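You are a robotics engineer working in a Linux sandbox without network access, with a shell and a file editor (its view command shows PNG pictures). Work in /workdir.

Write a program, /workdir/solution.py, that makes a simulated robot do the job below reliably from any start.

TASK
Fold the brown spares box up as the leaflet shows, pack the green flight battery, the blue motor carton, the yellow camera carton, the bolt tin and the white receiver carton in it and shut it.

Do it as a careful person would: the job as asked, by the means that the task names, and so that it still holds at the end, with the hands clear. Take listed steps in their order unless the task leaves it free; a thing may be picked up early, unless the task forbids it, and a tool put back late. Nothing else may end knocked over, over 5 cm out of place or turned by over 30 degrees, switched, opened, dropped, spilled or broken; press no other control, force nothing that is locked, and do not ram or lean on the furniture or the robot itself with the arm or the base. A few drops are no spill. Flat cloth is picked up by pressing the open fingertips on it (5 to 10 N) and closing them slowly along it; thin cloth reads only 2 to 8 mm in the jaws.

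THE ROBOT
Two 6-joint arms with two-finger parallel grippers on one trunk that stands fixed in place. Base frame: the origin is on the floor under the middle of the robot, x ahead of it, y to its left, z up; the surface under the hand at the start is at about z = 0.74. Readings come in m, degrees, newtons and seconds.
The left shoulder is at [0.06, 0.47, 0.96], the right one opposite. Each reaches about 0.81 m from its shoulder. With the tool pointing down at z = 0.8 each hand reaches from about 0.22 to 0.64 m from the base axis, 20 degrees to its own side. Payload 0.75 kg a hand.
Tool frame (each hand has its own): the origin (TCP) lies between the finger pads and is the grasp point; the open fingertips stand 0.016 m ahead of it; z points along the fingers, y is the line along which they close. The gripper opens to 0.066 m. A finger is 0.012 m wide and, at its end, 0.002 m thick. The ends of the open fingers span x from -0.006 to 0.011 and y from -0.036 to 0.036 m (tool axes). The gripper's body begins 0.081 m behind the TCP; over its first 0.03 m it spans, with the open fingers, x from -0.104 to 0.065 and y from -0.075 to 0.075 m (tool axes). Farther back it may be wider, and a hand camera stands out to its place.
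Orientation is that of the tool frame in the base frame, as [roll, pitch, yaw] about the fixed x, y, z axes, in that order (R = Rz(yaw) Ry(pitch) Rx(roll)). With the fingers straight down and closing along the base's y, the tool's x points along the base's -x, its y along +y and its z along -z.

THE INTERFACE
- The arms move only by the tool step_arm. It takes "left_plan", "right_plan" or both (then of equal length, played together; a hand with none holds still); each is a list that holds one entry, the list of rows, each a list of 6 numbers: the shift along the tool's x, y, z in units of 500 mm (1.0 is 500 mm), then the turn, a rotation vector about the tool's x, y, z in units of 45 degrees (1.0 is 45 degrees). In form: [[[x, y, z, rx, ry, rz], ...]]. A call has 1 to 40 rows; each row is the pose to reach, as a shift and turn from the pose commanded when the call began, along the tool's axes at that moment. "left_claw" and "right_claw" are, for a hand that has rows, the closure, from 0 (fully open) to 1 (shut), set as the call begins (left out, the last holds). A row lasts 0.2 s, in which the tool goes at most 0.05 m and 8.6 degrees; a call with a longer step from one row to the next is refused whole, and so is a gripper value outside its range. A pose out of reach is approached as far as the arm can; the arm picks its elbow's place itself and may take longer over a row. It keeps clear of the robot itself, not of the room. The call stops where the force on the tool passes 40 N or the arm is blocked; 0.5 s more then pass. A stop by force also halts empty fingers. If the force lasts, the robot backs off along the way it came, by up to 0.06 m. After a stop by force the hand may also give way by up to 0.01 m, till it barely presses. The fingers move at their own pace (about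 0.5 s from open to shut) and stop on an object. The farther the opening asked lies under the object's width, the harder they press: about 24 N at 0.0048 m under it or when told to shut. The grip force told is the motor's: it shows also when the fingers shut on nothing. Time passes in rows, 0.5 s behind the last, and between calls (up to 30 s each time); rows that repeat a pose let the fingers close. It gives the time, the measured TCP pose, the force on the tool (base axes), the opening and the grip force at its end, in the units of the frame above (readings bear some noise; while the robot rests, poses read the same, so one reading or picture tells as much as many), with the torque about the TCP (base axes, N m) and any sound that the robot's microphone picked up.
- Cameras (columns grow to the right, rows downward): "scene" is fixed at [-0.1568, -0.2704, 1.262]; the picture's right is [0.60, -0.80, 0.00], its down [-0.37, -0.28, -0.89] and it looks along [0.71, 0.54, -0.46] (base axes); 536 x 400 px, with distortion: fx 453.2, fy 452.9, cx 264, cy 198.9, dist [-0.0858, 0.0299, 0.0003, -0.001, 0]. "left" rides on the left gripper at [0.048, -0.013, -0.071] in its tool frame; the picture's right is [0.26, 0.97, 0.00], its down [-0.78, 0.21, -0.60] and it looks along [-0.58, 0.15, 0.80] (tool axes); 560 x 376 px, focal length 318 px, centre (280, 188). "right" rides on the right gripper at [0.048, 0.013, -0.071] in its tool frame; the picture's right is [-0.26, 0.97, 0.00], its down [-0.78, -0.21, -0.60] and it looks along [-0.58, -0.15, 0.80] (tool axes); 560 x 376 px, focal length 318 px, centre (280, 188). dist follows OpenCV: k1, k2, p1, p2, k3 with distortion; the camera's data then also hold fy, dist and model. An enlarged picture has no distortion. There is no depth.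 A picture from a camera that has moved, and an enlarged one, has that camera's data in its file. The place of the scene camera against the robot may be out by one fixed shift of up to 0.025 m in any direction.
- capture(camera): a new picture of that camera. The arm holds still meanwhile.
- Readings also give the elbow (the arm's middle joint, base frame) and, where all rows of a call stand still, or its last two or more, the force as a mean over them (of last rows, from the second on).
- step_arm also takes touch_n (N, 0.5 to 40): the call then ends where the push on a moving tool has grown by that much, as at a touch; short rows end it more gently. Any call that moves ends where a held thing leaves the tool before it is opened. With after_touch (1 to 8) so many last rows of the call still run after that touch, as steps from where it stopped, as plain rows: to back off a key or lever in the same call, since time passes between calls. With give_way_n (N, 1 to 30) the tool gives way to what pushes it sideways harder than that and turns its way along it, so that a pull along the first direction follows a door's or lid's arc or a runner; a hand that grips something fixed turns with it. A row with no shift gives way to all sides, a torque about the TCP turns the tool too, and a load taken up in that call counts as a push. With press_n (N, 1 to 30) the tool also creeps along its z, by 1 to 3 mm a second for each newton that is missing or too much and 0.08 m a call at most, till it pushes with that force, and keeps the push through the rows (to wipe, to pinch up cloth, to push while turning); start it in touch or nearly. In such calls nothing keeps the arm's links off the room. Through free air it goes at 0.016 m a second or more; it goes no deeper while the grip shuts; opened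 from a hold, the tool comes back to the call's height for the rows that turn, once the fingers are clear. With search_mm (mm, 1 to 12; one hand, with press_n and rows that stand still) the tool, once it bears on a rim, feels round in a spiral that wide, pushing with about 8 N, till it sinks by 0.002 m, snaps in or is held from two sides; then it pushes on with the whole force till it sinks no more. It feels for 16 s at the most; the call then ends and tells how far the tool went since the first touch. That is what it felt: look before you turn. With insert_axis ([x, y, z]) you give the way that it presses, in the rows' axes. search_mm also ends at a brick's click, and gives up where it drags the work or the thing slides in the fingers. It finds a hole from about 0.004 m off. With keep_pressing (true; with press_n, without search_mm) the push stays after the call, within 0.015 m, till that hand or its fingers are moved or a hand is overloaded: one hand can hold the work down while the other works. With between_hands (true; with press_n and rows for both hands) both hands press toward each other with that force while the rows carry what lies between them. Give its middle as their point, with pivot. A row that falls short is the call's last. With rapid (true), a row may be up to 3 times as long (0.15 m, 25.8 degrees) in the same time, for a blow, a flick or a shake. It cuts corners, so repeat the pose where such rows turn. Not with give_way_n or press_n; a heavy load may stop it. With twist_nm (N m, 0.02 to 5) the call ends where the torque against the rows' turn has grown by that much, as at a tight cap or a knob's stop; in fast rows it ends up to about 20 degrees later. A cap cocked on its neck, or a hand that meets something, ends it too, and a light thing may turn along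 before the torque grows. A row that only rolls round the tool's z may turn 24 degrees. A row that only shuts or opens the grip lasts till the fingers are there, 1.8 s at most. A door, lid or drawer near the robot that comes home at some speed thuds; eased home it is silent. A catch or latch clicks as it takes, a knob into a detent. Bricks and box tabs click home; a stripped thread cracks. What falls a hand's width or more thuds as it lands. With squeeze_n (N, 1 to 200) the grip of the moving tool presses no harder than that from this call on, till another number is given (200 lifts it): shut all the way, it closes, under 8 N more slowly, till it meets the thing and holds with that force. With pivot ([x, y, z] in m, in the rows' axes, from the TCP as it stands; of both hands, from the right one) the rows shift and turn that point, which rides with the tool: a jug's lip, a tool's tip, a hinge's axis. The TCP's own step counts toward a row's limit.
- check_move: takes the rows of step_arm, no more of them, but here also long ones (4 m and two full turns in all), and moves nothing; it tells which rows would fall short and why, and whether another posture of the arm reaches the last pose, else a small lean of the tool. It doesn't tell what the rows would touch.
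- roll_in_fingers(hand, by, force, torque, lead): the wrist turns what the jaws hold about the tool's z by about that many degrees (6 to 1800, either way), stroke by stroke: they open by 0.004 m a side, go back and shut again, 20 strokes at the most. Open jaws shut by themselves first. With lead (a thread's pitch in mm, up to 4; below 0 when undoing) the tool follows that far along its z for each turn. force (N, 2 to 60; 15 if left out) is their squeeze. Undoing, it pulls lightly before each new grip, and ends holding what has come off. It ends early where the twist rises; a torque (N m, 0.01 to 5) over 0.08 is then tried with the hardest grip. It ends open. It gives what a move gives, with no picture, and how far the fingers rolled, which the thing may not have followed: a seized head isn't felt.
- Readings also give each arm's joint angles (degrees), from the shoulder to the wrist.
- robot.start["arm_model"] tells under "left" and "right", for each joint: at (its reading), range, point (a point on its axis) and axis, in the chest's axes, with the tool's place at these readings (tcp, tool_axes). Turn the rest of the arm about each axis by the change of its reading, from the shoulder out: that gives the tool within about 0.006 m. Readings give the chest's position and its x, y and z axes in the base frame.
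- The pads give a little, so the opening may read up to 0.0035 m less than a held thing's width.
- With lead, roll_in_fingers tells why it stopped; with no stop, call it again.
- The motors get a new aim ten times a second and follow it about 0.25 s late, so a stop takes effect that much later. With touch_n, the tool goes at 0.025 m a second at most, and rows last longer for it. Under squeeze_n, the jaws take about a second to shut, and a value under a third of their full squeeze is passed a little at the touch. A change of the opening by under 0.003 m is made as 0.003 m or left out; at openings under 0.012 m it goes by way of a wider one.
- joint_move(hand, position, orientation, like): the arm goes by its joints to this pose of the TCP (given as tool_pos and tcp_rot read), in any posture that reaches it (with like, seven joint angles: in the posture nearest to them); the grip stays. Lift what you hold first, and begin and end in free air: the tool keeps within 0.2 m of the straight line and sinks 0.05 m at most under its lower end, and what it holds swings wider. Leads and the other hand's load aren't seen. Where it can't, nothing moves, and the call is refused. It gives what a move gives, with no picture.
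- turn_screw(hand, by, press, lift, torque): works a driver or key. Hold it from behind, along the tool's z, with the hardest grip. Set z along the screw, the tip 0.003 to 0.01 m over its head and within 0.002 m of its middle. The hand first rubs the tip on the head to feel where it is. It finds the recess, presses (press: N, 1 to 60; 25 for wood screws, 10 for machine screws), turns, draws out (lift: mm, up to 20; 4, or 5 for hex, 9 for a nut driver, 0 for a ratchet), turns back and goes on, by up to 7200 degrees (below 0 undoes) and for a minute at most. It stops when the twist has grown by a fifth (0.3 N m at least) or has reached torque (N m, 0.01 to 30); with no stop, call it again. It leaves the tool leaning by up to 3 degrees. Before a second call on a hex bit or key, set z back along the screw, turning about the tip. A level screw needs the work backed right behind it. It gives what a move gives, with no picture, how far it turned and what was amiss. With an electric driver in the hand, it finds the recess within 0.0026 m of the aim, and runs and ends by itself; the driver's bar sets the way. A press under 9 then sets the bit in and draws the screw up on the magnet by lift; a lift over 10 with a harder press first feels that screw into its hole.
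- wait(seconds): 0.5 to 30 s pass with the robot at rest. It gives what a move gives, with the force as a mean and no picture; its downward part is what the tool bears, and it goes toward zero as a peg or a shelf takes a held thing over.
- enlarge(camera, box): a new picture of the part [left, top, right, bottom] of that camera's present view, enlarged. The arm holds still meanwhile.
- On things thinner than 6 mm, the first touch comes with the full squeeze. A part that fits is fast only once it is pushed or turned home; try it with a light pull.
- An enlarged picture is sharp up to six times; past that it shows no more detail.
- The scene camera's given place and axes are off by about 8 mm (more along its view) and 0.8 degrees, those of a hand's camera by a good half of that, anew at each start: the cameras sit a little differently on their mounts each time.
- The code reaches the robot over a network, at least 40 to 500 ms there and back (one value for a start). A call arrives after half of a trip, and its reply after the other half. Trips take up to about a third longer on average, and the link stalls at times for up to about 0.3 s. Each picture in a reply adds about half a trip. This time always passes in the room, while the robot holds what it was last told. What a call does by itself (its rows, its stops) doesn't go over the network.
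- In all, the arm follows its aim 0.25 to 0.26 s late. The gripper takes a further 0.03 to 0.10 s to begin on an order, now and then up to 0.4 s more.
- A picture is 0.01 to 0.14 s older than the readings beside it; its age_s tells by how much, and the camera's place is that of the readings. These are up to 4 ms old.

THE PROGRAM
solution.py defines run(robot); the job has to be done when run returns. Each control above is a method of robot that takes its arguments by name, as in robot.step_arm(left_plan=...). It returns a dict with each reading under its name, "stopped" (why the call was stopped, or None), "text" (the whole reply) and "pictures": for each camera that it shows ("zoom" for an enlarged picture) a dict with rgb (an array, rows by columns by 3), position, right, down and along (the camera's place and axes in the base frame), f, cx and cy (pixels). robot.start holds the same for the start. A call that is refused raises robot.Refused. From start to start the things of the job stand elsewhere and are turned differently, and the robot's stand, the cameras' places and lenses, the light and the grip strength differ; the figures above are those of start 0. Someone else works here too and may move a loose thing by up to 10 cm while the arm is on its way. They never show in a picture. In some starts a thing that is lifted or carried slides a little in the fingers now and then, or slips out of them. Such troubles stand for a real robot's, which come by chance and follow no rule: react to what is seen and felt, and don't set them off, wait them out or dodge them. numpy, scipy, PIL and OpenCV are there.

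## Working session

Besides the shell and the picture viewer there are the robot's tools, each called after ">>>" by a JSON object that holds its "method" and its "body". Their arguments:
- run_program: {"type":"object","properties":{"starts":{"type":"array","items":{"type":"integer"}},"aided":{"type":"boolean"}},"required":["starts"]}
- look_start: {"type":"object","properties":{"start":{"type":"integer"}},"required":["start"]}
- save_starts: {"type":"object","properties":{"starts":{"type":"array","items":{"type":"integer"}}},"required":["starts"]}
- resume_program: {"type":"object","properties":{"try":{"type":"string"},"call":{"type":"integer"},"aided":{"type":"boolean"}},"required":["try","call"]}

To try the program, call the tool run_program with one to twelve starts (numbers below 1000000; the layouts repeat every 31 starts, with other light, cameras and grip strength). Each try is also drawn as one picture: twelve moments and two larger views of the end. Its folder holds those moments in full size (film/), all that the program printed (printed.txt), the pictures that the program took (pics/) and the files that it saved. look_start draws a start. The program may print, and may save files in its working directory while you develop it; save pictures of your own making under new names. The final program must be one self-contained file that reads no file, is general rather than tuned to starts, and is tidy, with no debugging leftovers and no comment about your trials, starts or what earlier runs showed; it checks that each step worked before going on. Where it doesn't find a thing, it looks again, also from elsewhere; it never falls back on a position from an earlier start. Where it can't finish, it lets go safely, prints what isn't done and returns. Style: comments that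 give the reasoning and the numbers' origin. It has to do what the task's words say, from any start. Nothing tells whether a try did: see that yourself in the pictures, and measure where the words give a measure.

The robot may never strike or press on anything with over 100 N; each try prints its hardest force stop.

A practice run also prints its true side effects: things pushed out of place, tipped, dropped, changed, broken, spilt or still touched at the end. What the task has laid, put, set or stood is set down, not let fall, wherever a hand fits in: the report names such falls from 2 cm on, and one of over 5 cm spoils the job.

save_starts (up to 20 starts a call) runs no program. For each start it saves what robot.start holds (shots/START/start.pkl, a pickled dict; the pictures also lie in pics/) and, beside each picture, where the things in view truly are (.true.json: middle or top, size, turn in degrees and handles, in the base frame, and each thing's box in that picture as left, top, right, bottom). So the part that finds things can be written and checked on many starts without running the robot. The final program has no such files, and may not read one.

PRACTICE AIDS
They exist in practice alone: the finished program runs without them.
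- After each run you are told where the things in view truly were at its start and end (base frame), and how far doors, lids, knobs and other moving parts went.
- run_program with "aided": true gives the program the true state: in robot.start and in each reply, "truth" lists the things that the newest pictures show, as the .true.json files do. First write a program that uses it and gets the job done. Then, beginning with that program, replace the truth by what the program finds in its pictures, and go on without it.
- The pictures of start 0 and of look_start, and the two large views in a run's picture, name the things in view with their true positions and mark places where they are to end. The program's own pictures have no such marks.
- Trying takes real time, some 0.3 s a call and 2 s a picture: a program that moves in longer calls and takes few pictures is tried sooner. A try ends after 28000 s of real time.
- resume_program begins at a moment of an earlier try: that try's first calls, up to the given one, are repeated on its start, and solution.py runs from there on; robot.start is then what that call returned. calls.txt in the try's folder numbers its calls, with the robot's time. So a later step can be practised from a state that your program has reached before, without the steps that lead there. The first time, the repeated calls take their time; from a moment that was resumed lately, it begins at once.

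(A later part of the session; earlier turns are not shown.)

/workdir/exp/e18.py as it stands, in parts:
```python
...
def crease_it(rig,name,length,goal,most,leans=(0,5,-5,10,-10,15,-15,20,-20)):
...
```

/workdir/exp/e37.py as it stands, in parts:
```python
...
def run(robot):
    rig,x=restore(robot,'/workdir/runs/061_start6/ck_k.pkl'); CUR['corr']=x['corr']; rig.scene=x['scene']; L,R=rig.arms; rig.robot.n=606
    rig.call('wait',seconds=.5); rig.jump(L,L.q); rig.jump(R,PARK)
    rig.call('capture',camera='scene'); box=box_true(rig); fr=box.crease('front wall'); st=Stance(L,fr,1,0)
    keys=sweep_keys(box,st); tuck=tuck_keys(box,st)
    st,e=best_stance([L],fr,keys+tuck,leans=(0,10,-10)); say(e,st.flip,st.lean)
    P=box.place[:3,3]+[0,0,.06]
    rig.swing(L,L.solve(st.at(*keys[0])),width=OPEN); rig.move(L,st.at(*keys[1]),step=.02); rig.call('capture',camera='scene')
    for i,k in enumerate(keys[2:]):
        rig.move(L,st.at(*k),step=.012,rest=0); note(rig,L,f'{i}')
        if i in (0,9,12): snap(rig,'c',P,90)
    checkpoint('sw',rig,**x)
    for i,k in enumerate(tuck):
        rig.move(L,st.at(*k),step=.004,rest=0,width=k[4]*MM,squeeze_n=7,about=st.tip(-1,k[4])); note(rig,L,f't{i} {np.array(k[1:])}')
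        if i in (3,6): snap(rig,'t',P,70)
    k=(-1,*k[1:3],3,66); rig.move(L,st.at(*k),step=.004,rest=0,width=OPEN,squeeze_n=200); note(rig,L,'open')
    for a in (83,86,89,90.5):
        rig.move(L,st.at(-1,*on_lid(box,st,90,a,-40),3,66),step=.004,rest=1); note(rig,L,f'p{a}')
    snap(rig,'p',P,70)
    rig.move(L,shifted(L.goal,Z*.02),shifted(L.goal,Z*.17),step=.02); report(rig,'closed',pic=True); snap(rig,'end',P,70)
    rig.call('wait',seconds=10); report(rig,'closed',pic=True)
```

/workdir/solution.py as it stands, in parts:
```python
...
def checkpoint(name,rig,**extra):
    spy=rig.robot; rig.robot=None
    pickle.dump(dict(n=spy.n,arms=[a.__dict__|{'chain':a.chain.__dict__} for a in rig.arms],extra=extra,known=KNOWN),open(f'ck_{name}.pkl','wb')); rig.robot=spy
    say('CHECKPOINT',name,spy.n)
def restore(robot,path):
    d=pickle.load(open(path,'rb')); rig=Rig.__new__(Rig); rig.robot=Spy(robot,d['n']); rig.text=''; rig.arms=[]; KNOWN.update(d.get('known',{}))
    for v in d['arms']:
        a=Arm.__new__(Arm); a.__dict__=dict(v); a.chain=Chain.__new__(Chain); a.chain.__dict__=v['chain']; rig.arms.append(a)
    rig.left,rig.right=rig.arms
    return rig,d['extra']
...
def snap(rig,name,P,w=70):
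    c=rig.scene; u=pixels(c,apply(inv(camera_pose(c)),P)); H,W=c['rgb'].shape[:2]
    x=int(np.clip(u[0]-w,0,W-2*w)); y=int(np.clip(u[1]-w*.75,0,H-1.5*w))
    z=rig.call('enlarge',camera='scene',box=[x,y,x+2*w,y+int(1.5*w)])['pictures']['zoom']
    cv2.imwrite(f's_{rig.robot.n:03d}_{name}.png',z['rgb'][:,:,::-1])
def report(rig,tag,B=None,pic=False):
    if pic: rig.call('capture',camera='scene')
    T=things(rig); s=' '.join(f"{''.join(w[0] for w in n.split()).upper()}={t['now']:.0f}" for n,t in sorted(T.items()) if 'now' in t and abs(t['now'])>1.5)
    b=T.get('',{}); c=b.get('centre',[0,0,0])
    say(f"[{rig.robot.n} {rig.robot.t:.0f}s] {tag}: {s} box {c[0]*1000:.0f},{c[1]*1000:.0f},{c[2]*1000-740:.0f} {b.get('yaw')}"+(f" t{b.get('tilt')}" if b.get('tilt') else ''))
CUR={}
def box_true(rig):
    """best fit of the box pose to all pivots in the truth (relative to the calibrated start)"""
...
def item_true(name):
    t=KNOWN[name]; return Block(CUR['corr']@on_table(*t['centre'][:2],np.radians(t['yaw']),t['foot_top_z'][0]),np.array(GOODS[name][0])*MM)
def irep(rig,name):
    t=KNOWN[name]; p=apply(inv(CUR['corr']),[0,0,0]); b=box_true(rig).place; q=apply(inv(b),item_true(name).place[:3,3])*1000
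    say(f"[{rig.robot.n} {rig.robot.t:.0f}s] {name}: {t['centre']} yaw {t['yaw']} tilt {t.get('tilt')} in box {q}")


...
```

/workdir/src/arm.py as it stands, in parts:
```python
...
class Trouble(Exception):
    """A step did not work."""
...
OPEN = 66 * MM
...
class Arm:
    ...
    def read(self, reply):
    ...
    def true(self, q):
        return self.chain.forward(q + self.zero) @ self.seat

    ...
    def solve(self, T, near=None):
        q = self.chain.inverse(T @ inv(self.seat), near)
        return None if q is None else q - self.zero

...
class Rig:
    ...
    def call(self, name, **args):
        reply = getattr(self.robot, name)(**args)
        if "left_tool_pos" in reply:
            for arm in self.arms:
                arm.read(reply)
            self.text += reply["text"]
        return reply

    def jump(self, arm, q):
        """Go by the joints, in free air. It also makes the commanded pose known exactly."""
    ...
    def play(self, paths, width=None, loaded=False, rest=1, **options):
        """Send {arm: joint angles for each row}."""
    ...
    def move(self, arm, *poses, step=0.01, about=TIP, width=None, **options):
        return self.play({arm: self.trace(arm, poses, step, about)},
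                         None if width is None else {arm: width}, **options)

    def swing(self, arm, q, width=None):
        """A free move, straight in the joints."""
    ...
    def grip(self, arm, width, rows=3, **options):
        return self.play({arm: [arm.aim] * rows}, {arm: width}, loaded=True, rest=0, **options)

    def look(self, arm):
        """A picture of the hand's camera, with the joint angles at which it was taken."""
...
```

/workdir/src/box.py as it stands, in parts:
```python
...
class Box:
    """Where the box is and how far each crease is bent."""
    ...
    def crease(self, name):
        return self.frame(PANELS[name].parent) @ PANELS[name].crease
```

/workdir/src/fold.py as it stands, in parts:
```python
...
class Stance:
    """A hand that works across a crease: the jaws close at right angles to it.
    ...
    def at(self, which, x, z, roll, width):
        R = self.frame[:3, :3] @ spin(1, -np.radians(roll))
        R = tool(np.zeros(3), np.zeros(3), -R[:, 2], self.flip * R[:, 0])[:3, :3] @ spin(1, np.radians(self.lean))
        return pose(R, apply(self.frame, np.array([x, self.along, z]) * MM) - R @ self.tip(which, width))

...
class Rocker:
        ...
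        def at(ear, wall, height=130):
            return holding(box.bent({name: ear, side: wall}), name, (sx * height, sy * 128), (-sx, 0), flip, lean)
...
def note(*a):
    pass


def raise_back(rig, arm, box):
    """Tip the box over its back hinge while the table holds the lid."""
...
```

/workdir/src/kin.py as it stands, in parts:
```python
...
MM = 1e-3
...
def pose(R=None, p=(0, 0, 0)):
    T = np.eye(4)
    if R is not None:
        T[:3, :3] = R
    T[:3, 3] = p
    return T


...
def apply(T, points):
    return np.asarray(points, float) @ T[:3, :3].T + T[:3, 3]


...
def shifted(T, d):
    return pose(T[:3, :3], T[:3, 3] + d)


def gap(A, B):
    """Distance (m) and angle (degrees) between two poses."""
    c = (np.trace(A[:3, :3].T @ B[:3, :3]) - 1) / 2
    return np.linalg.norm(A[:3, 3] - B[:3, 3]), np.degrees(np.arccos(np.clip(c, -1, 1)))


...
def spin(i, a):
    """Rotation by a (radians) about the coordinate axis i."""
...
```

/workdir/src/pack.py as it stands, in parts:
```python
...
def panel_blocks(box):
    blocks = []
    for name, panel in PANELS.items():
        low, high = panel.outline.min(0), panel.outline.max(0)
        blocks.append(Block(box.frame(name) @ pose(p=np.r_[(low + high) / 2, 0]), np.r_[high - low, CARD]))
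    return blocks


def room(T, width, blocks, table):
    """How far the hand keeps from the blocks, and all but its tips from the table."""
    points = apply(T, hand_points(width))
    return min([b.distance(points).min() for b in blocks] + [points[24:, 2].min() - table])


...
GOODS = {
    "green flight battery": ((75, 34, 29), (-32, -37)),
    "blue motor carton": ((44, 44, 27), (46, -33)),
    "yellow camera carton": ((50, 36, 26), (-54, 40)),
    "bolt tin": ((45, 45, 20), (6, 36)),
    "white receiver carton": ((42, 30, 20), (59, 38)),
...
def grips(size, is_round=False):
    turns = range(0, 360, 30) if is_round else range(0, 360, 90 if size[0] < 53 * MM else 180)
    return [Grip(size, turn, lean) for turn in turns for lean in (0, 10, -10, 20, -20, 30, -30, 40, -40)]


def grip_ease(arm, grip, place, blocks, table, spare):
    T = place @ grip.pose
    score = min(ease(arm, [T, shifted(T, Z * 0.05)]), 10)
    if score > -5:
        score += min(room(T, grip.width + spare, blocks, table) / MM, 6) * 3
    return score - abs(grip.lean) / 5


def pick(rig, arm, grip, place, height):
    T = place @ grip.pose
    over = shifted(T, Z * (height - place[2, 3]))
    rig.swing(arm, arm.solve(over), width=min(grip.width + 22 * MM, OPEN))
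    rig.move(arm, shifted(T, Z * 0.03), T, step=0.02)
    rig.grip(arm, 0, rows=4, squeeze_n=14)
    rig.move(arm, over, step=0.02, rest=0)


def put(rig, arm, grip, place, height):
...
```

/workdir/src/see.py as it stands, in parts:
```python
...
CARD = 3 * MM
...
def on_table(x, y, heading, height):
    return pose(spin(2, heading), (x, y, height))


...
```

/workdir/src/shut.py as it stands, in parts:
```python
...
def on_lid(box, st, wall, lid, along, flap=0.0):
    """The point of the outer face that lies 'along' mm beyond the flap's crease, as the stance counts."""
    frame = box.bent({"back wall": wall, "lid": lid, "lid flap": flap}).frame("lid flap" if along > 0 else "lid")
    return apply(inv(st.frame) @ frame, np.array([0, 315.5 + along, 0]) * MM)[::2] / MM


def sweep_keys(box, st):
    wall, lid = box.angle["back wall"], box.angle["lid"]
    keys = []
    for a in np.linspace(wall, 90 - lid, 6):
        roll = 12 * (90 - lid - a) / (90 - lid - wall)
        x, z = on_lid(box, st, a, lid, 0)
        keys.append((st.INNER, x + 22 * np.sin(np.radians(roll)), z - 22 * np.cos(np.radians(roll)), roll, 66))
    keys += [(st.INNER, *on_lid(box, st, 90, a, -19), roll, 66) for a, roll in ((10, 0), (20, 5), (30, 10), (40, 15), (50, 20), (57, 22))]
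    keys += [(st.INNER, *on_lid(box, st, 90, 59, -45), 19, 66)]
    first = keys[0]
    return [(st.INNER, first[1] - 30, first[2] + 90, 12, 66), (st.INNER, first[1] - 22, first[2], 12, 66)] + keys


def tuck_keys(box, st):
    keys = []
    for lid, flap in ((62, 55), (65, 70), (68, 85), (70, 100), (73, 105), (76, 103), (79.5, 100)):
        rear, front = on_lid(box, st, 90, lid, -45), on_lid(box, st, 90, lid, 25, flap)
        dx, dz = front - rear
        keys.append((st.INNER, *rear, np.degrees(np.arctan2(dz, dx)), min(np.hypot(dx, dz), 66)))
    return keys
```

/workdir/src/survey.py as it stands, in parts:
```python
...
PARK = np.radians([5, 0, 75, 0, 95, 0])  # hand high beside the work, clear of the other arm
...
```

```bash
cd /workdir && W=220 ./l 4 400
```

```text
runs/062_start6
20.0 1 0
[614 951s] 0 w=65.9 err=[-0.1 -0.5 1.4] tip=[ -0.1 259.9 79.4]: BW=23 LBE=82 LLW=83 LS=89 L=4 LF=42 RBE=82 RLW=82 RS=89 box 425,432,1 -178.0
[616 953s] 1 w=65.9 err=[ 0.7 -1.1 1.4] tip=[ -0.9 235.1 122. ]: BW=28 LBE=82 LLW=83 LS=89 L=11 LF=42 RBE=82 RLW=82 RS=89 box 425,432,1 -178.0
[617 955s] 2 w=65.9 err=[ 0.8 -1.4 1.5] tip=[ -0.9 201. 157.5]: BW=43 LBE=85 LLW=83 LS=89 L=9 LF=42 RBE=85 RLW=82 RS=89 box 425,433,1 -178.0
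[618 956s] 3 w=65.9 err=[ 0. -0.8 0.9] tip=[ -0.1 158.3 183.5]: BW=55 LBE=87 LLW=83 LS=89 L=10 LF=42 RBE=87 RLW=82 RS=89 box 425,433,1 -178.0
[619 958s] 4 w=65.9 err=[ 0.5 -1.1 1.5] tip=[ -0.1 111.4 200.2]: BW=67 LBE=88 LLW=83 LS=89 L=12 LF=42 RBE=88 RLW=82 RS=89 box 426,433,1 -178.0
[620 960s] 5 w=65.9 err=[-0. -1.4 1.3] tip=[ 0.4 62. 204.7]: BW=79 LBE=89 LLW=83 LS=89 L=14 LF=42 RBE=89 RLW=82 WT=85 box 426,433,2 -178.0
[621 961s] 6 w=65.9 err=[ 1.1 -0.9 1.1] tip=[ -0.7 34.8 205.5]: BW=86 LBE=89 LLW=83 LS=89 L=14 LF=42 RBE=89 RLW=82 WT=85 box 426,433,2 -178.0
[622 962s] 7 w=65.9 err=[ 0.9 -1.7 1.8] tip=[ -0.7 9.7 202.4]: BW=90 IW=94 LBE=90 LLW=83 LS=89 L=18 LF=42 RLW=82 WT=85 box 426,433,1 -178.0
[623 963s] 8 w=65.9 err=[ 0.9 -2.4 1. ] tip=[ -0.2 -10.4 193.3]: BW=90 FW=90 IW=94 LLW=83 LS=89 L=27 LF=42 RLW=82 WT=85 box 426,436,1 -178.0
[624 965s] 9 w=65.9 err=[ 0.4 -1.7 0.3] tip=[ 0.1 -32.5 180.2]: FW=90 IW=94 LFE=90 LLW=83 LS=89 L=37 LF=42 RLW=82 WT=85 box 426,436,1 -178.0
[626 966s] 10 w=65.9 err=[ 0.3 -1.2 0.1] tip=[ 0.2 -51.3 164.1]: FW=90 IW=94 LFE=90 LLW=86 LS=89 L=48 LF=42 RLW=86 WT=85 box 426,436,1 -178.0
[627 967s] 11 w=65.9 err=[ 0.2 -0.9 0.4] tip=[ 0.2 -62.6 150.3]: FW=90 IW=94 LFE=90 LLW=87 LS=89 L=55 LF=42 RLW=87 WT=85 box 426,436,1 -178.0
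[628 968s] 12 w=65.9 err=[0.8 0.8 0.1] tip=[ -0.5 -45.5 130.6]: FW=90 IW=94 LFE=90 LLW=87 LS=89 L=58 LF=42 RLW=87 WT=85 box 426,436,1 -178.0
CHECKPOINT sw 629
[630 970s] t0 [-70.7 112.4 8.8 64.1] w=65.9 err=[1.1 1.2 2. ] tip=[ -0.8 -49.8 120.8]: FW=90 IW=94 LFE=90 LLW=87 LS=89 L=62 LF=46 RLW=87 WT=85 box 426,436,1 -178.0
[631 972s] t1 [-67.6 106.5 1. 60.2] w=60.5 err=[ 0.5 1.9 -0.1] tip=[ 0.2 -53.8 108.4]: FW=90 IW=94 LFE=90 LLW=87 LS=89 L=71 LF=50 RLW=87 WT=85 box 426,435,1 -178.0
[632 973s] t2 [-64.9 100.3 -6.4 55.3] w=56.2 err=[ 0.7 1.9 -0.2] tip=[ 0.3 -59.1 98.6]: FW=90 IW=94 LFE=90 LLW=87 LS=89 L=76 LF=50 RLW=87 WT=85 box 427,429,1 -178.0
[633 975s] t3 [-63.2 96.2 -12.1 49.7] w=50.3 err=[ 0.6 1.5 -0.5] tip=[ 0. -64.7 92. ]: FW=90 IW=94 LFE=90 LLW=87 LS=89 L=78 LF=50 RLW=87 WT=85 box 427,422,1 -177.0
[635 976s] t4 [-61. 89.9 -16.1 47.7] w=47.6 err=[ 0.2 1.6 -1.3] tip=[ 0.2 -68. 83.5]: FW=90 IW=94 LFE=90 LLW=88 LS=89 L=81 LF=49 RLW=88 WT=85 box 427,419,1 -177.0
[636 977s] t5 [-59.2 83.4 -18.7 48.5] w=47.2 err=[ 0.1 0.6 -0.3] tip=[ -0.1 -69.7 76.8]: FW=90 IW=94 LFE=90 LLW=88 LS=89 L=83 LF=49 RLW=88 WT=85 box 427,419,1 -177.0
[637 978s] t6 [-57.4 75.8 -21.6 49.7] w=50.3 err=[ 0.7 0.8 -1.3] tip=[ -0.7 -72.2 66.8]: FW=90 IW=94 LFE=90 LLW=88 LS=89 L=86 LF=48 RLW=88 WT=85 box 427,418,1 -177.0
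[639 982s] open w=65.9 err=[ 1.9 -0.5 0.2] tip=[ -2.1 -80.5 79.2]: FW=90 IW=94 LFE=90 LLW=88 LS=89 L=82 LF=43 RLW=88 WT=85 box 427,418,1 -177.0
[640 983s] p83 w=65.9 err=[ 0.6 -0.6 -0.2] tip=[ -0.9 -86.8 71.7]: FW=90 IW=94 LFE=90 LLW=88 LS=89 L=83 LF=43 RLW=88 WT=85 box 427,418,1 -177.0
[641 985s] p86 w=65.9 err=[ 0.4 -0.1 -0.7] tip=[ -0.7 -88. 64.3]: FW=90 IW=94 LFE=90 LLW=88 LS=89 L=86 LF=43 RLW=88 WT=85 box 427,418,1 -177.0
[642 986s] p89 w=65.9 err=[ 0.5 -0.2 1.6] tip=[ -0.9 -88.3 59.7]: FW=90 IW=94 LFE=90 LLW=88 LS=89 L=87 LF=23 RLW=88 WT=85 box 427,418,1 -177.0
[643 987s] p90.5 w=65.9 err=[ 0.8 -0.2 3. ] tip=[ -1.2 -88.4 57.5]: FW=89 IW=94 LFE=90 LLW=88 LS=89 L=88 LF=8 RLW=88 WT=85 box 427,418,1 -177.0
[646 990s] closed: BW=85 FW=90 IW=94 LFE=90 LLW=87 LS=89 L=70 LF=25 RLW=87 RS=89 WT=85 box 427,418,1 -177.0
[649 1001s] closed: FW=90 IW=94 LFE=90 LLW=87 LS=89 L=70 LF=25 RLW=87 RS=89 WT=85 box 427,418,1 -177.0
```

View /workdir/m0.png

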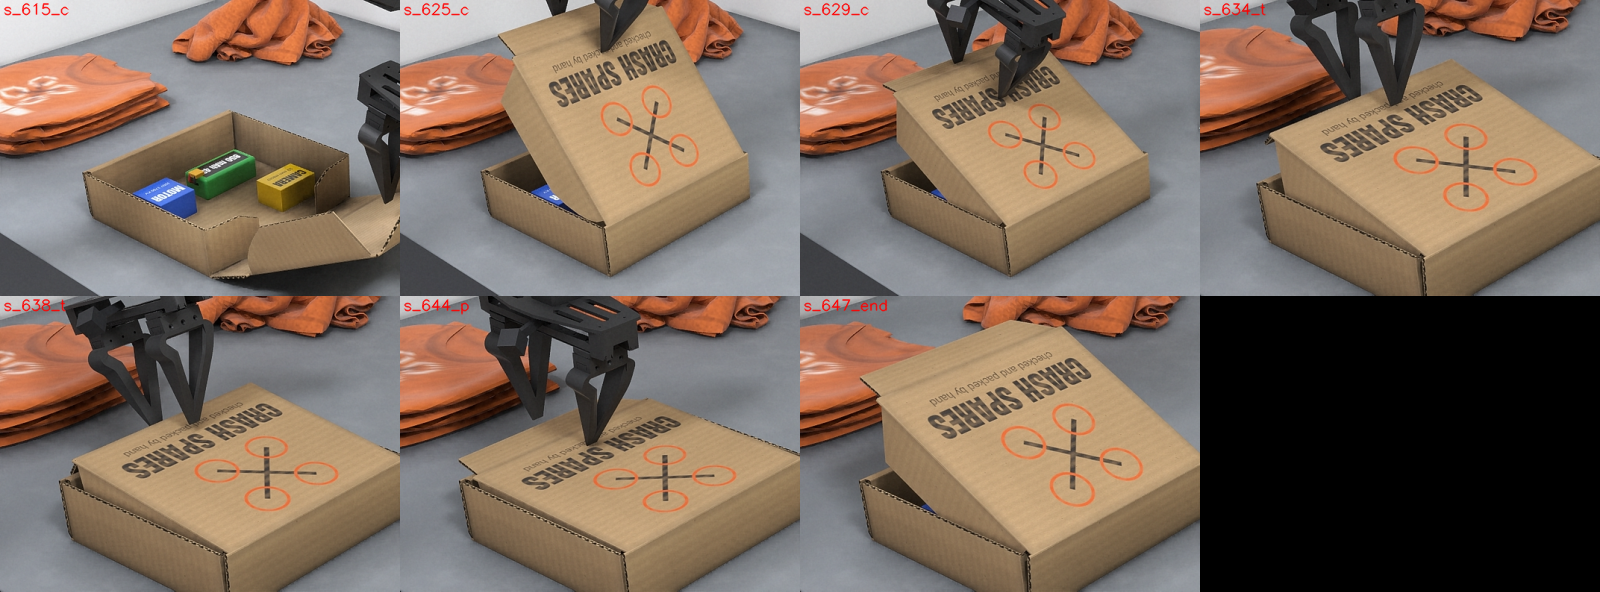

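```bash
cd /workdir
cat > exp/e38.py <<'E'
from dev import *
def run(robot):
    rig,x=restore(robot,'/workdir/runs/061_start6/ck_fl.pkl'); CUR['corr']=x['corr']; rig.scene=x['scene']; L,R=rig.arms
    crease_it(rig,'lid flap',44,50,114,leans=(0,10,-10,20,-20,30,-30))
    rig.call('capture',camera='scene'); raise_back(rig,L,box_true(rig)); report(rig,'raised',pic=True); checkpoint('k',rig,**x)
    rig.look(R); tz=(CUR['corr']@on_table(.4,0,0,.74))[2,3]
    for name,(size,spot) in GOODS.items():
      for _ in range(5):
        rig.call('capture',camera='scene')
        box=box_true(rig); it=item_true(name); others=[item_true(n) for n in GOODS if n!=name]+panel_blocks(box); rnd=name=='bolt tin'
        goal=box.place@on_table(spot[0]*MM,spot[1]*MM,np.pi/2*(name[0]=='w'),CARD)
        G=grips(it.size,rnd); c=[grip_ease(L,g,goal,others,tz,.012) for g in G]
        if rnd: opts=[(min(c[k],grip_ease(L,g,pose(spin(2,t),it.place[:3,3]),others,tz,.02)),k,t) for k,g in enumerate(G) if c[k]>max(c)-6 for t in np.radians(range(0,360,30))]
        else: opts=[(min(c[k],grip_ease(L,g,it.place,others,tz,.02)),k,None) for k,g in enumerate(G)]
        s,k,t=max(opts,key=lambda o:o[0])
        if s>8:
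            pick(rig,L,G[k],it.place if t is None else pose(spin(2,t),it.place[:3,3]),tz+.18)
            if L.width>.02:
                put(rig,L,G[k],shifted(goal,Z*.002),tz+.18); rig.look(L); irep(rig,name); break
            rig.swing(L,PARK,width=OPEN); continue
        a=[grip_ease(R,g,it.place,others,tz,.02) for g in G]
        best=None
        for yaw in range(0,360,30):
            mid=on_table(.37,.02,np.radians(yaw),tz)
            i=max((min(a[k],grip_ease(R,g,mid,others,tz,.012))-30*(apply(mid@g.pose,-Z*.2)[0]<.3),k) for k,g in enumerate(G) if a[k]>max(a)-6)
            j=max((min(c[k],grip_ease(L,g,mid,others,tz,.02)),k) for k,g in enumerate(G) if c[k]>max(c)-6)
            s=min(i[0],j[0])+.1*(i[0]+j[0])
            if best is None or s>best[0]: best=(s,mid,G[i[1]],G[j[1]],yaw,i[0],j[0])
        s,mid,gr,gl,*info=best
        pick(rig,R,gr,shifted(it.place,Z*.004),tz+.055); put(rig,R,gr,shifted(mid,Z*.004),tz+.055); rig.swing(R,PARK)
    checkpoint('p',rig,**x)
E
./b exp/e38.py
```

```text
(no output)
```

>>> {"method": "resume_program", "body": {"try": "061_start6", "call": 529, "aided": true}}

```text
start 6: the program crashed; ended at 837 s after 52 calls; force stops 1, the hardest at 40 N; side effects: none; picture: runs/063_start6/film.png
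truly, at the start (base frame, m): brown spares box middle [0.454, 0.377, 0.741], turned 167.0 degrees; green flight battery middle [0.484, -0.095, 0.76], turned -89.0 degrees; brown spares box inside top [0.454, 0.375, 0.743], turned 167.0 degrees; blue motor carton middle [0.354, -0.08, 0.759], turned -88.0 degrees; yellow camera carton middle [0.419, -0.132, 0.759], turned -97.0 degrees; bolt tin middle [0.544, -0.144, 0.756], turned -92.0 degrees; white receiver carton middle [0.59, -0.081, 0.756], turned -98.0 degrees; picking board middle [0.469, -0.107, 0.743], turned -92.0 degrees; brown spares box back wall middle [0.428, 0.263, 0.741], turned to -0.0 degrees (shut 90.0, open 0.0); video goggles middle [0.414, -0.29, 0.766], turned -90.0 degrees; brown spares box lid flap middle [0.378, 0.049, 0.741], turned to 0.0 degrees (shut 90.0, open 0.0); brown spares box lid middle [0.402, 0.154, 0.741], turned to 0.0 degrees (shut 90.0, open 0.0); brown spares box right back ear middle [0.309, 0.291, 0.741], turned to 0.0 degrees (shut 90.0, open 0.0); brown spares box left back ear middle [0.547, 0.236, 0.741], turned to 0.0 degrees (shut 90.0, open 0.0); brown spares box right lid wing middle [0.293, 0.176, 0.741], turned to 0.0 degrees (shut 90.0, open 0.0); brown spares box left lid wing middle [0.511, 0.125, 0.741], turned to 0.0 degrees (shut 90.0, open 0.0)
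truly, at the end (base frame, m): brown spares box middle [0.426, 0.433, 0.741], turned -177.0 degrees; green flight battery middle [0.459, 0.471, 0.757], turned -177.0 degrees; brown spares box inside top [0.426, 0.431, 0.743], turned -177.0 degrees; blue motor carton middle [0.354, -0.08, 0.759], turned -88.0 degrees; yellow camera carton middle [0.419, -0.132, 0.759], turned -97.0 degrees; bolt tin middle [0.544, -0.144, 0.756], turned -92.0 degrees; white receiver carton middle [0.59, -0.081, 0.756], turned -98.0 degrees; brown spares box wall top middle [0.422, 0.521, 0.793], turned to 84.7 degrees (shut 90.0, open 0.0); brown spares box inner wall middle [0.422, 0.517, 0.768], turned to 94.5 degrees (shut 90.0, open 0.0); brown spares box front wall middle [0.421, 0.524, 0.767], turned to 89.5 degrees (shut 90.0, open 0.0); brown spares box left side middle [0.522, 0.437, 0.767], turned to 89.0 degrees (shut 90.0, open 0.0); brown spares box left back ear middle [0.498, 0.343, 0.767], turned to 81.8 degrees (shut 90.0, open 0.0); brown spares box right side middle [0.329, 0.428, 0.767], turned to 89.0 degrees (shut 90.0, open 0.0); brown spares box right back ear middle [0.361, 0.337, 0.767], turned to 82.0 degrees (shut 90.0, open 0.0); brown spares box back wall middle [0.431, 0.318, 0.752], turned to 24.5 degrees (shut 90.0, open 0.0); brown spares box left lid wing middle [0.529, 0.229, 0.823], turned to 83.0 degrees (shut 90.0, open 0.0)
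truly, parts that move: brown spares box back wall turns from 90 (shut) to 0 (open) degrees: -0 at the start, -0.5 to 80.2 on the way, 24.5 at the end; brown spares box lid flap turns from 90 (shut) to 0 (open) degrees: 0 at the start, 0 to 124.6 on the way, 63.9 at the end; brown spares box lid turns from 90 (shut) to 0 (open) degrees: 0 at the start, -0.1 to 16 on the way, 4.2 at the end; brown spares box right back ear turns from 90 (shut) to 0 (open) degrees: 0 at the start, 0 to 88.9 on the way, 82 at the end; brown spares box left back ear turns from 90 (shut) to 0 (open) degrees: 0 at the start, 0 to 88.9 on the way, 81.8 at the end; brown spares box right lid wing turns from 90 (shut) to 0 (open) degrees: 0 at the start, 0 to 158.7 on the way, 81.8 at the end; brown spares box left lid wing turns from 90 (shut) to 0 (open) degrees: 0 at the start, 0 to 162.5 on the way, 83 at the end; brown spares box left side turns from 90 (shut) to 0 (open) degrees: 88.7 at the start, 88.7 to 89 on the way, 89 at the end
Traceback (most recent call last):
  File "solution.py", line 1235, in run
    pick(rig,L,G[k],it.place if t is None else pose(spin(2,t),it.place[:3,3]),tz+.18)
    ~~~~^^^^^^^^^^^^^^^^^^^^^^^^^^^^^^^^^^^^^^^^^^^^^^^^^^^^^^^^^^^^^^^^^^^^^^^^^^^^^
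  File "solution.py", line 1084, in pick
    rig.swing(arm, arm.solve(over), width=min(grip.width + 22 * MM, OPEN))
    ~~~~~~~~~^^^^^^^^^^^^^^^^^^^^^^^^^^^^^^^^^^^^^^^^^^^^^^^^^^^^^^^^^^^^^
  File "solution.py", line 334, in swing
    path = [arm.aim + (q - arm.aim) * k / n for k in range(n + 1)]
                       ~~^~~~~~~~~
TypeError: unsupported operand type(s) for -: 'NoneType' and 'float'
```

```bash
cd /workdir && W=200 ./l | grep -v '  up\|held\| up \| down'
```

```text
runs/063_start6
== lid flap -1 0 16
[544 756s] lid flap [42.2, 47.4, 82.3, 117.7, 124.6, 108.1, 90.5, 64.5, 64.4]: LBE=81 LLW=83 LS=89 LF=64 RBE=82 RLW=82 box 424,433,2 -178.0
[557 780s] raised: BW=24 FW=90 IW=94 LBE=82 LS=89 RBE=82 RS=89 WT=85 box 426,433,1 -177.0
CHECKPOINT k 557
[580 836s] green flight battery: [0.459, 0.471, 0.757] yaw -177.0 tilt 0 in box [-35.2 -36.7 3. ]
```

```bash
cd /workdir && python3 - <<'E'
import re
s=open('src/pack.py').read()
i=s.index('def pick(')
s=s[:i]+'''def travel(rig, arm, T, blocks, width=None, clear=0.035):
    """A free move to T, straight in the joints but for the shoulder, which lifts the hand over the blocks."""
    q0, q1 = arm.aim, arm.solve(T)
    if q1 is None:
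        raise Trouble(f"the {arm.side} hand does not reach {T[:3, 3].round(3)}")
    t = np.linspace(0, 1, 25)[:, None]
    bump = np.minimum(1, 6 * np.minimum(t, 1 - t))
    for lift in np.radians(range(0, 45, 4)):
        path = q0 + t * (q1 - q0) - bump * lift * np.eye(6)[1]
        rooms = np.array([room(arm.true(q), OPEN, blocks, 0) for q in path])
        if np.all(rooms > np.minimum(clear, np.minimum(rooms[0] + 0.1 * t[:, 0], rooms[-1] + 0.1 * (1 - t[:, 0])) - 0.004)):
            break
    rows = []
    for a, b in zip(path[[0, 4, 20]], path[[4, 20, 24]]):
        n = int(max(np.divide(gap(arm.true(a), arm.true(b)), (0.032, 7)))) + 1
        rows += [a + (b - a) * (k + 1) / n for k in range(n)]
    rig.play({arm: rows}, None if width is None else {arm: width})


def pick(rig, arm, grip, place, blocks):
    T = place @ grip.pose
    over = shifted(T, Z * 0.05)
    travel(rig, arm, over, blocks, width=min(grip.width + 22 * MM, OPEN))
    rig.move(arm, shifted(T, Z * 0.03), T, step=0.02)
    rig.grip(arm, 0, rows=4, squeeze_n=14)
    rig.move(arm, over, step=0.02, rest=0)


def put(rig, arm, grip, place, blocks, rise):
    T = place @ grip.pose
    over = shifted(T, Z * rise)
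    travel(rig, arm, over, blocks, clear=0.055)
    rig.move(arm, shifted(T, Z * 0.008), step=0.02)
    rig.move(arm, shifted(T, -Z * 0.001), step=0.005)
    rig.grip(arm, grip.width + 12 * MM, rows=2, squeeze_n=200)
    rig.move(arm, over, step=0.025, rest=0)
'''
open('src/pack.py','w').write(s)
s=open('exp/e38.py').read()
s=s.replace("061_start6/ck_fl","063_start6/ck_k")
s=re.sub(r"    crease_it.*\n.*raise_back.*\n","",s)
s=s.replace("it.place[:3,3]),tz+.18)","it.place[:3,3]),others)").replace("shifted(goal,Z*.002),tz+.18)","shifted(goal,Z*.002),others,.09)").replace("Z*.004),tz+.055); put","Z*.004),others); put").replace("Z*.004),tz+.055); rig","Z*.004),others,.05); rig")
open('exp/e38.py','w').write(s)
E
./b exp/e38.py
```

```text
(no output)
```

>>> {"method": "resume_program", "body": {"try": "063_start6", "call": 557, "aided": true}}

```text
start 6: the program ran to its end; ended at 1074 s after 116 calls; force stops 0; side effects: none; picture: runs/064_start6/film.png
truly, at the start (base frame, m): brown spares box middle [0.454, 0.377, 0.741], turned 167.0 degrees; green flight battery middle [0.484, -0.095, 0.76], turned -89.0 degrees; brown spares box inside top [0.454, 0.375, 0.743], turned 167.0 degrees; blue motor carton middle [0.354, -0.08, 0.759], turned -88.0 degrees; yellow camera carton middle [0.419, -0.132, 0.759], turned -97.0 degrees; bolt tin middle [0.544, -0.144, 0.756], turned -92.0 degrees; white receiver carton middle [0.59, -0.081, 0.756], turned -98.0 degrees; picking board middle [0.469, -0.107, 0.743], turned -92.0 degrees; brown spares box back wall middle [0.428, 0.263, 0.741], turned to -0.0 degrees (shut 90.0, open 0.0); video goggles middle [0.414, -0.29, 0.766], turned -90.0 degrees; brown spares box lid flap middle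 [0.378, 0.049, 0.741], turned to 0.0 degrees (shut 90.0, open 0.0); brown spares box lid middle [0.402, 0.154, 0.741], turned to 0.0 degrees (shut 90.0, open 0.0); brown spares box right back ear middle [0.309, 0.291, 0.741], turned to 0.0 degrees (shut 90.0, open 0.0); brown spares box left back ear middle [0.547, 0.236, 0.741], turned to 0.0 degrees (shut 90.0, open 0.0); brown spares box right lid wing middle [0.293, 0.176, 0.741], turned to 0.0 degrees (shut 90.0, open 0.0); brown spares box left lid wing middle [0.511, 0.125, 0.741], turned to 0.0 degrees (shut 90.0, open 0.0)
truly, at the end (base frame, m): brown spares box middle [0.426, 0.433, 0.741], turned -177.0 degrees; green flight battery middle [0.458, 0.472, 0.757], turned -177.0 degrees; brown spares box inside top [0.426, 0.431, 0.743], turned -177.0 degrees; blue motor carton middle [0.376, 0.464, 0.756], turned -177.0 degrees; yellow camera carton middle [0.48, 0.396, 0.756], turned -177.0 degrees; bolt tin middle [0.423, 0.4, 0.753], turned -173.0 degrees; white receiver carton middle [0.366, 0.393, 0.753], turned -87.0 degrees; brown spares box right back ear middle [0.361, 0.337, 0.767], turned to 82.0 degrees (shut 90.0, open 0.0); brown spares box right side middle [0.329, 0.428, 0.767], turned to 89.0 degrees (shut 90.0, open 0.0); brown spares box back wall middle [0.431, 0.318, 0.752], turned to 24.6 degrees (shut 90.0, open 0.0); brown spares box wall top middle [0.422, 0.521, 0.793], turned to 84.7 degrees (shut 90.0, open 0.0); brown spares box right front ear middle [0.354, 0.518, 0.768], turned to 89.6 degrees (shut 90.0, open 0.0); brown spares box inner wall middle [0.422, 0.517, 0.768], turned to 94.5 degrees (shut 90.0, open 0.0); brown spares box left back ear middle [0.498, 0.343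, 0.767], turned to 81.8 degrees (shut 90.0, open 0.0); brown spares box front wall middle [0.421, 0.524, 0.767], turned to 89.5 degrees (shut 90.0, open 0.0); brown spares box right lid wing middle [0.34, 0.221, 0.823], turned to 81.8 degrees (shut 90.0, open 0.0)
truly, parts that move: brown spares box back wall turns from 90 (shut) to 0 (open) degrees: -0 at the start, -0 to 80.2 on the way, 24.6 at the end; brown spares box lid flap turns from 90 (shut) to 0 (open) degrees: 0 at the start, 0 to 124.6 on the way, 63.9 at the end; brown spares box lid turns from 90 (shut) to 0 (open) degrees: 0 at the start, 0 to 16 on the way, 4.2 at the end; brown spares box right back ear turns from 90 (shut) to 0 (open) degrees: 0 at the start, 0 to 88.9 on the way, 82 at the end; brown spares box left back ear turns from 90 (shut) to 0 (open) degrees: 0 at the start, 0 to 88.9 on the way, 81.8 at the end; brown spares box right lid wing turns from 90 (shut) to 0 (open) degrees: 0 at the start, 0 to 81.8 on the way, 81.8 at the end; brown spares box left lid wing turns from 90 (shut) to 0 (open) degrees: 0 at the start, 0 to 83.1 on the way, 83 at the end; brown spares box left side turns from 90 (shut) to 0 (open) degrees: 88.8 at the start, 88.8 to 89 on the way, 89 at the end
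```

```bash
cd /workdir && W=200 ./l
```

```text
runs/064_start6
[581 837s] green flight battery: [0.458, 0.472, 0.757] yaw -177.0 tilt 0 in box [-34.3 -37.8 3. ]
[592 861s] blue motor carton: [0.376, 0.464, 0.756] yaw -177.0 tilt 0 in box [ 48. -33.7 3. ]
[615 922s] yellow camera carton: [0.48, 0.396, 0.756] yaw -177.0 tilt 0 in box [-52.5 39.2 3. ]
[638 981s] bolt tin: [0.423, 0.4, 0.753] yaw -173.0 tilt 0 in box [ 4.2 32.4 3. ]
[673 1074s] white receiver carton: [0.366, 0.393, 0.753] yaw -87.0 tilt 0 in box [61.5 36.7 3. ]
CHECKPOINT p 673
```

```bash
cd /workdir && python3 - <<'E'
s=open('src/shut.py').read()
i=s.index('def tuck_keys')
s=s[:i].replace("59, -45), 19, 66)","59, -40), 8, 66)")+'''def tuck_keys(box, st):
    keys = []
    for lid, flap, a, b in ((60, 66, 40, 36), (62, 77, 40, 35), (64, 88, 39, 33), (66, 100, 38, 31), (69, 108, 38, 30),
                            (73, 107, 38, 29), (76, 104, 38, 28), (79.5, 100, 38, 28)):
        rear, front = on_lid(box, st, 90, lid, -a), on_lid(box, st, 90, lid, b, flap)
        dx, dz = front - rear
        keys.append((st.INNER, *rear, np.degrees(np.arctan2(dz, dx)), min(np.hypot(dx, dz), 66)))
    return keys
'''
open('src/shut.py','w').write(s)
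s=open('exp/e37.py').read()
s=s.replace("061_start6/ck_k","064_start6/ck_p").replace("; rig.robot.n=606","").replace("    rig.call('wait',seconds=.5); rig.jump(L,L.q); rig.jump(R,PARK)\n","")
s=s.replace("        rig.move(L,st.at(*k),step=.012,rest=0); note(rig,L,f'{i}')\n        if i in (0,9,12): snap(rig,'c',P,90)","        rig.move(L,st.at(*k),step=.012,rest=0)\n        if i in (0,5,11,12): note(rig,L,f'{i}')").replace("(3,6)","(4,7)")
open('exp/e37.py','w').write(s)
E
./b exp/e37.py
```

```text
(no output)
```

>>> {"method": "resume_program", "body": {"try": "064_start6", "call": 673, "aided": true}}

```text
start 6: the program crashed; ended at 1116 s after 30 calls; force stops 1, the hardest at 49 N; side effects: spares box lid is still touched; picture: runs/065_start6/film.png
truly, at the start (base frame, m): brown spares box middle [0.454, 0.377, 0.741], turned 167.0 degrees; green flight battery middle [0.484, -0.095, 0.76], turned -89.0 degrees; brown spares box inside top [0.454, 0.375, 0.743], turned 167.0 degrees; blue motor carton middle [0.354, -0.08, 0.759], turned -88.0 degrees; yellow camera carton middle [0.419, -0.132, 0.759], turned -97.0 degrees; bolt tin middle [0.544, -0.144, 0.756], turned -92.0 degrees; white receiver carton middle [0.59, -0.081, 0.756], turned -98.0 degrees; picking board middle [0.469, -0.107, 0.743], turned -92.0 degrees; brown spares box back wall middle [0.428, 0.263, 0.741], turned to -0.0 degrees (shut 90.0, open 0.0); video goggles middle [0.414, -0.29, 0.766], turned -90.0 degrees; brown spares box lid flap middle [0.378, 0.049, 0.741], turned to 0.0 degrees (shut 90.0, open 0.0); brown spares box lid middle [0.402, 0.154, 0.741], turned to 0.0 degrees (shut 90.0, open 0.0); brown spares box right back ear middle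 [0.309, 0.291, 0.741], turned to 0.0 degrees (shut 90.0, open 0.0); brown spares box left back ear middle [0.547, 0.236, 0.741], turned to 0.0 degrees (shut 90.0, open 0.0); brown spares box right lid wing middle [0.293, 0.176, 0.741], turned to 0.0 degrees (shut 90.0, open 0.0); brown spares box left lid wing middle [0.511, 0.125, 0.741], turned to 0.0 degrees (shut 90.0, open 0.0)
truly, at the end (base frame, m): brown spares box middle [0.429, 0.434, 0.741], turned -178.0 degrees; green flight battery middle [0.463, 0.474, 0.757], turned -177.0 degrees; brown spares box inside top [0.429, 0.433, 0.743], turned -178.0 degrees; blue motor carton middle [0.379, 0.466, 0.756], turned -177.0 degrees; yellow camera carton middle [0.484, 0.397, 0.756], turned -177.0 degrees; bolt tin middle [0.427, 0.403, 0.753], turned -174.0 degrees; white receiver carton middle [0.37, 0.395, 0.753], turned -87.0 degrees; brown spares box lid flap middle [0.426, 0.513, 0.813], turned to 89.0 degrees (shut 90.0, open 0.0); brown spares box wall top middle [0.426, 0.523, 0.792], turned to 93.6 degrees (shut 90.0, open 0.0); brown spares box inner wall middle [0.426, 0.519, 0.767], turned to 85.6 degrees (shut 90.0, open 0.0); brown spares box front wall middle [0.425, 0.526, 0.767], turned to 89.4 degrees (shut 90.0, open 0.0); brown spares box lid middle [0.43, 0.424, 0.813], turned to 80.1 degrees (shut 90.0, open 0.0); brown spares box right front ear middle [0.358, 0.52, 0.767], turned to 89.6 degrees (shut 90.0, open 0.0); brown spares box left lid wing middle [0.522, 0.436, 0.794], turned to 87.7 degrees (shut 90.0, open 0.0); brown spares box right lid wing middle [0.336, 0.428, 0.794], turned to 87.7 degrees (shut 90.0, open 0.0); brown spares box left side middle [0.526, 0.438, 0.767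], turned to 89.5 degrees (shut 90.0, open 0.0)
truly, parts that move: brown spares box back wall turns from 90 (shut) to 0 (open) degrees: -0 at the start, -0 to 90.5 on the way, 90.5 at the end; brown spares box lid flap turns from 90 (shut) to 0 (open) degrees: 0 at the start, 0 to 95.7 on the way, 89 at the end; brown spares box lid turns from 90 (shut) to 0 (open) degrees: 0 at the start, 0 to 80.1 on the way, 80.1 at the end; brown spares box right back ear turns from 90 (shut) to 0 (open) degrees: 0 at the start, 0 to 89.3 on the way, 89.3 at the end; brown spares box left back ear turns from 90 (shut) to 0 (open) degrees: 0 at the start, 0 to 90 on the way, 90 at the end; brown spares box right lid wing turns from 90 (shut) to 0 (open) degrees: 0 at the start, 0 to 87.7 on the way, 87.7 at the end; brown spares box left lid wing turns from 90 (shut) to 0 (open) degrees: 0 at the start, 0 to 87.7 on the way, 87.7 at the end; brown spares box wall top turns from 90 (shut) to 0 (open) degrees: 84.7 at the start, 84.7 to 93.6 on the way, 93.6 at the end
Traceback (most recent call last):
  File "solution.py", line 1256, in run
    rig.move(L,st.at(-1,*on_lid(box,st,90,a,-40),3,66),step=.004,rest=1); note(rig,L,f'p{a}')
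    ~~~~~~~~^^^^^^^^^^^^^^^^^^^^^^^^^^^^^^^^^^^^^^^^^^^^^^^^^^^^^^^^^^^^
  File "solution.py", line 327, in move
    return self.play({arm: self.trace(arm, poses, step, about)},
           ~~~~~~~~~^^^^^^^^^^^^^^^^^^^^^^^^^^^^^^^^^^^^^^^^^^^^
  File "solution.py", line 307, in play
    raise (Slipped if "left the tool" in stopped else Stopped)(stopped)
<run_path>.Stopped: stopped in row 3 (left hand): the force on the tool passed its limit at 49 N (the readings are from after the stop); the commanded pose is now the measured one
```

```bash
cd /workdir && W=200 ./l 4 400 | sed 's/FW=.. //; s/IW=.. //; s/.FE=.. //g; s/WT=.. //; s/[LR]S=.. //g'
```

```text
runs/065_start6
20.0 1 0
[678 1081s] 0 w=65.9 err=[ 0.1 -0.4 1.3] tip=[ 0.4 253.8 91.4]: BW=25 LBE=82 LLW=83 L=4 LF=64 RBE=82 RLW=82 box 426,432,1 -177.0
[683 1088s] 5 w=65.9 err=[ 0.7 -1.1 1.9] tip=[ -0.6 65.2 205.3]: BW=78 LBE=89 LLW=83 L=13 LF=64 RBE=89 RLW=82 box 426,433,1 -177.0
[689 1096s] 11 w=65.9 err=[ 0.6 -1. 0.9] tip=[ -0.5 -66. 150.9]: LLW=87 L=56 LF=64 RLW=87 box 426,433,1 -177.0
[690 1097s] 12 w=65.9 err=[0.6 0.7 0.6] tip=[ -0.6 -54.7 127.5]: LLW=87 L=58 LF=64 RLW=87 box 426,433,1 -177.0
CHECKPOINT sw 690
[691 1099s] t0 [-68.6 118.8 -1.1 65.4] w=65.9 err=[0.4 0.2 0.3] tip=[ -0.4 -55.4 119.9]: LLW=87 L=59 LF=67 RLW=87 box 426,433,1 -177.0
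[692 1101s] t1 [-66.3 114.8 -7.6 60.6] w=60.1 err=[1.1 0.6 0.1] tip=[ -1.1 -55.4 112.3]: LLW=87 L=61 LF=77 RLW=87 box 426,433,1 -177.0
[693 1102s] t2 [-63.2 111.1 -13.6 54. ] w=53.8 err=[ 0.3 1.8 -0. ] tip=[ -0.3 -55.9 106.2]: LLW=87 L=64 LF=86 RLW=87 box 426,433,1 -177.0
[694 1103s] t3 [-60.3 107.3 -19.4 47. ] w=46.0 err=[-0. 2.2 -0.6] tip=[ -0.1 -55.6 100.4]: LLW=87 L=68 LF=94 RLW=87 box 426,432,1 -177.0
[695 1105s] t4 [-57.5 100.8 -24.3 42.9] w=43.3 err=[0.6 1.8 0.2] tip=[ -0.6 -56. 93.6]: LLW=87 L=74 LF=96 RLW=87 box 426,432,1 -177.0
[697 1106s] t5 [-54.3 91.9 -26.8 42.9] w=43.3 err=[ 0.5 2. -0.2] tip=[ -0.5 -59.3 83.5]: LLW=87 L=77 LF=94 RLW=87 box 426,431,1 -177.0
[698 1107s] t6 [-52.4 85.1 -27.6 43.7] w=43.3 err=[ 0.7 1.5 -0.7] tip=[ -0.5 -61.9 75.7]: LLW=87 L=80 LF=91 RLW=87 box 426,430,1 -178.0
[699 1109s] t7 [-50.5 77.1 -29.8 45.4] w=47.6 err=[ 1. -0.2 5.4] tip=[ -0.9 -62.5 72.7]: LLW=87 L=80 LF=89 RLW=87 box 426,430,1 -177.0
[701 1113s] open w=65.9 err=[ 3.8 -3.3 5.7] tip=[ -1.5 -68.4 85.9]: LLW=88 L=80 LF=89 RLW=88 box 428,434,1 -178.0
[702 1115s] p83 w=65.9 err=[ 4.2 -2.5 13. ] tip=[ -2. -68.6 84.8]: LLW=88 L=80 LF=89 RLW=88 box 428,434,1 -178.0
 STOP 703 row 3 (left hand): the force on the tool passed its limit a
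```

View /workdir/m0.png

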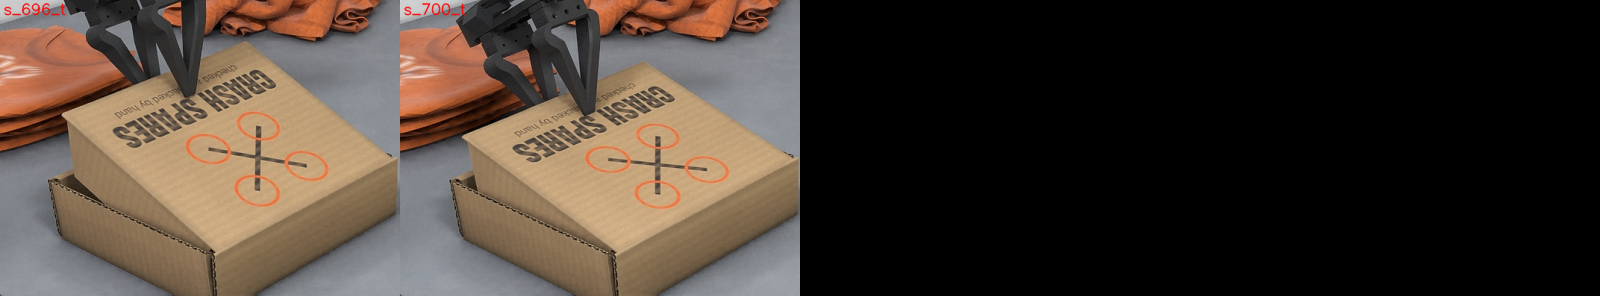

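```bash
cd /workdir && python3 - <<'E'
s=open('src/shut.py').read()
i=s.index('def tuck_keys')
s=s[:i]+'''def tuck_keys(box, st):
    keys = []
    for wall, lid, flap, a, b in ((89, 61, 68, 40, 36), (88, 64, 80, 40, 35), (87, 67, 92, 39, 34), (86, 70, 104, 38, 33), (85, 74, 112, 38, 32),
                                  (85, 78, 110, 38, 31), (85, 81, 107, 38, 30), (85, 84, 104, 38, 29)):
        rear, front = on_lid(box, st, wall, lid, -a), on_lid(box, st, wall, lid, b, flap)
        dx, dz = front - rear
        keys.append((st.INNER, *rear, np.degrees(np.arctan2(dz, dx)), min(np.hypot(dx, dz), 66)))
    return keys
'''
open('src/shut.py','w').write(s)
s=open('exp/e37.py').read()
s=s.replace("064_start6/ck_p","065_start6/ck_sw")
a=s.index("    rig.call('capture',camera='scene'); box"); b=s.index("    for i,k in enumerate(tuck)")
s=s[:a]+"""    box=Box(CUR['corr']@on_table(.426,.433,np.radians(-177),.74)); fr=box.crease('front wall'); st=Stance(L,fr,1,0); tuck=tuck_keys(box,st); P=box.place[:3,3]+[0,0,.06]
"""+s[b:]
open('exp/e39.py','w').write(s)
E
./b exp/e39.py
```

```text
(no output)
```

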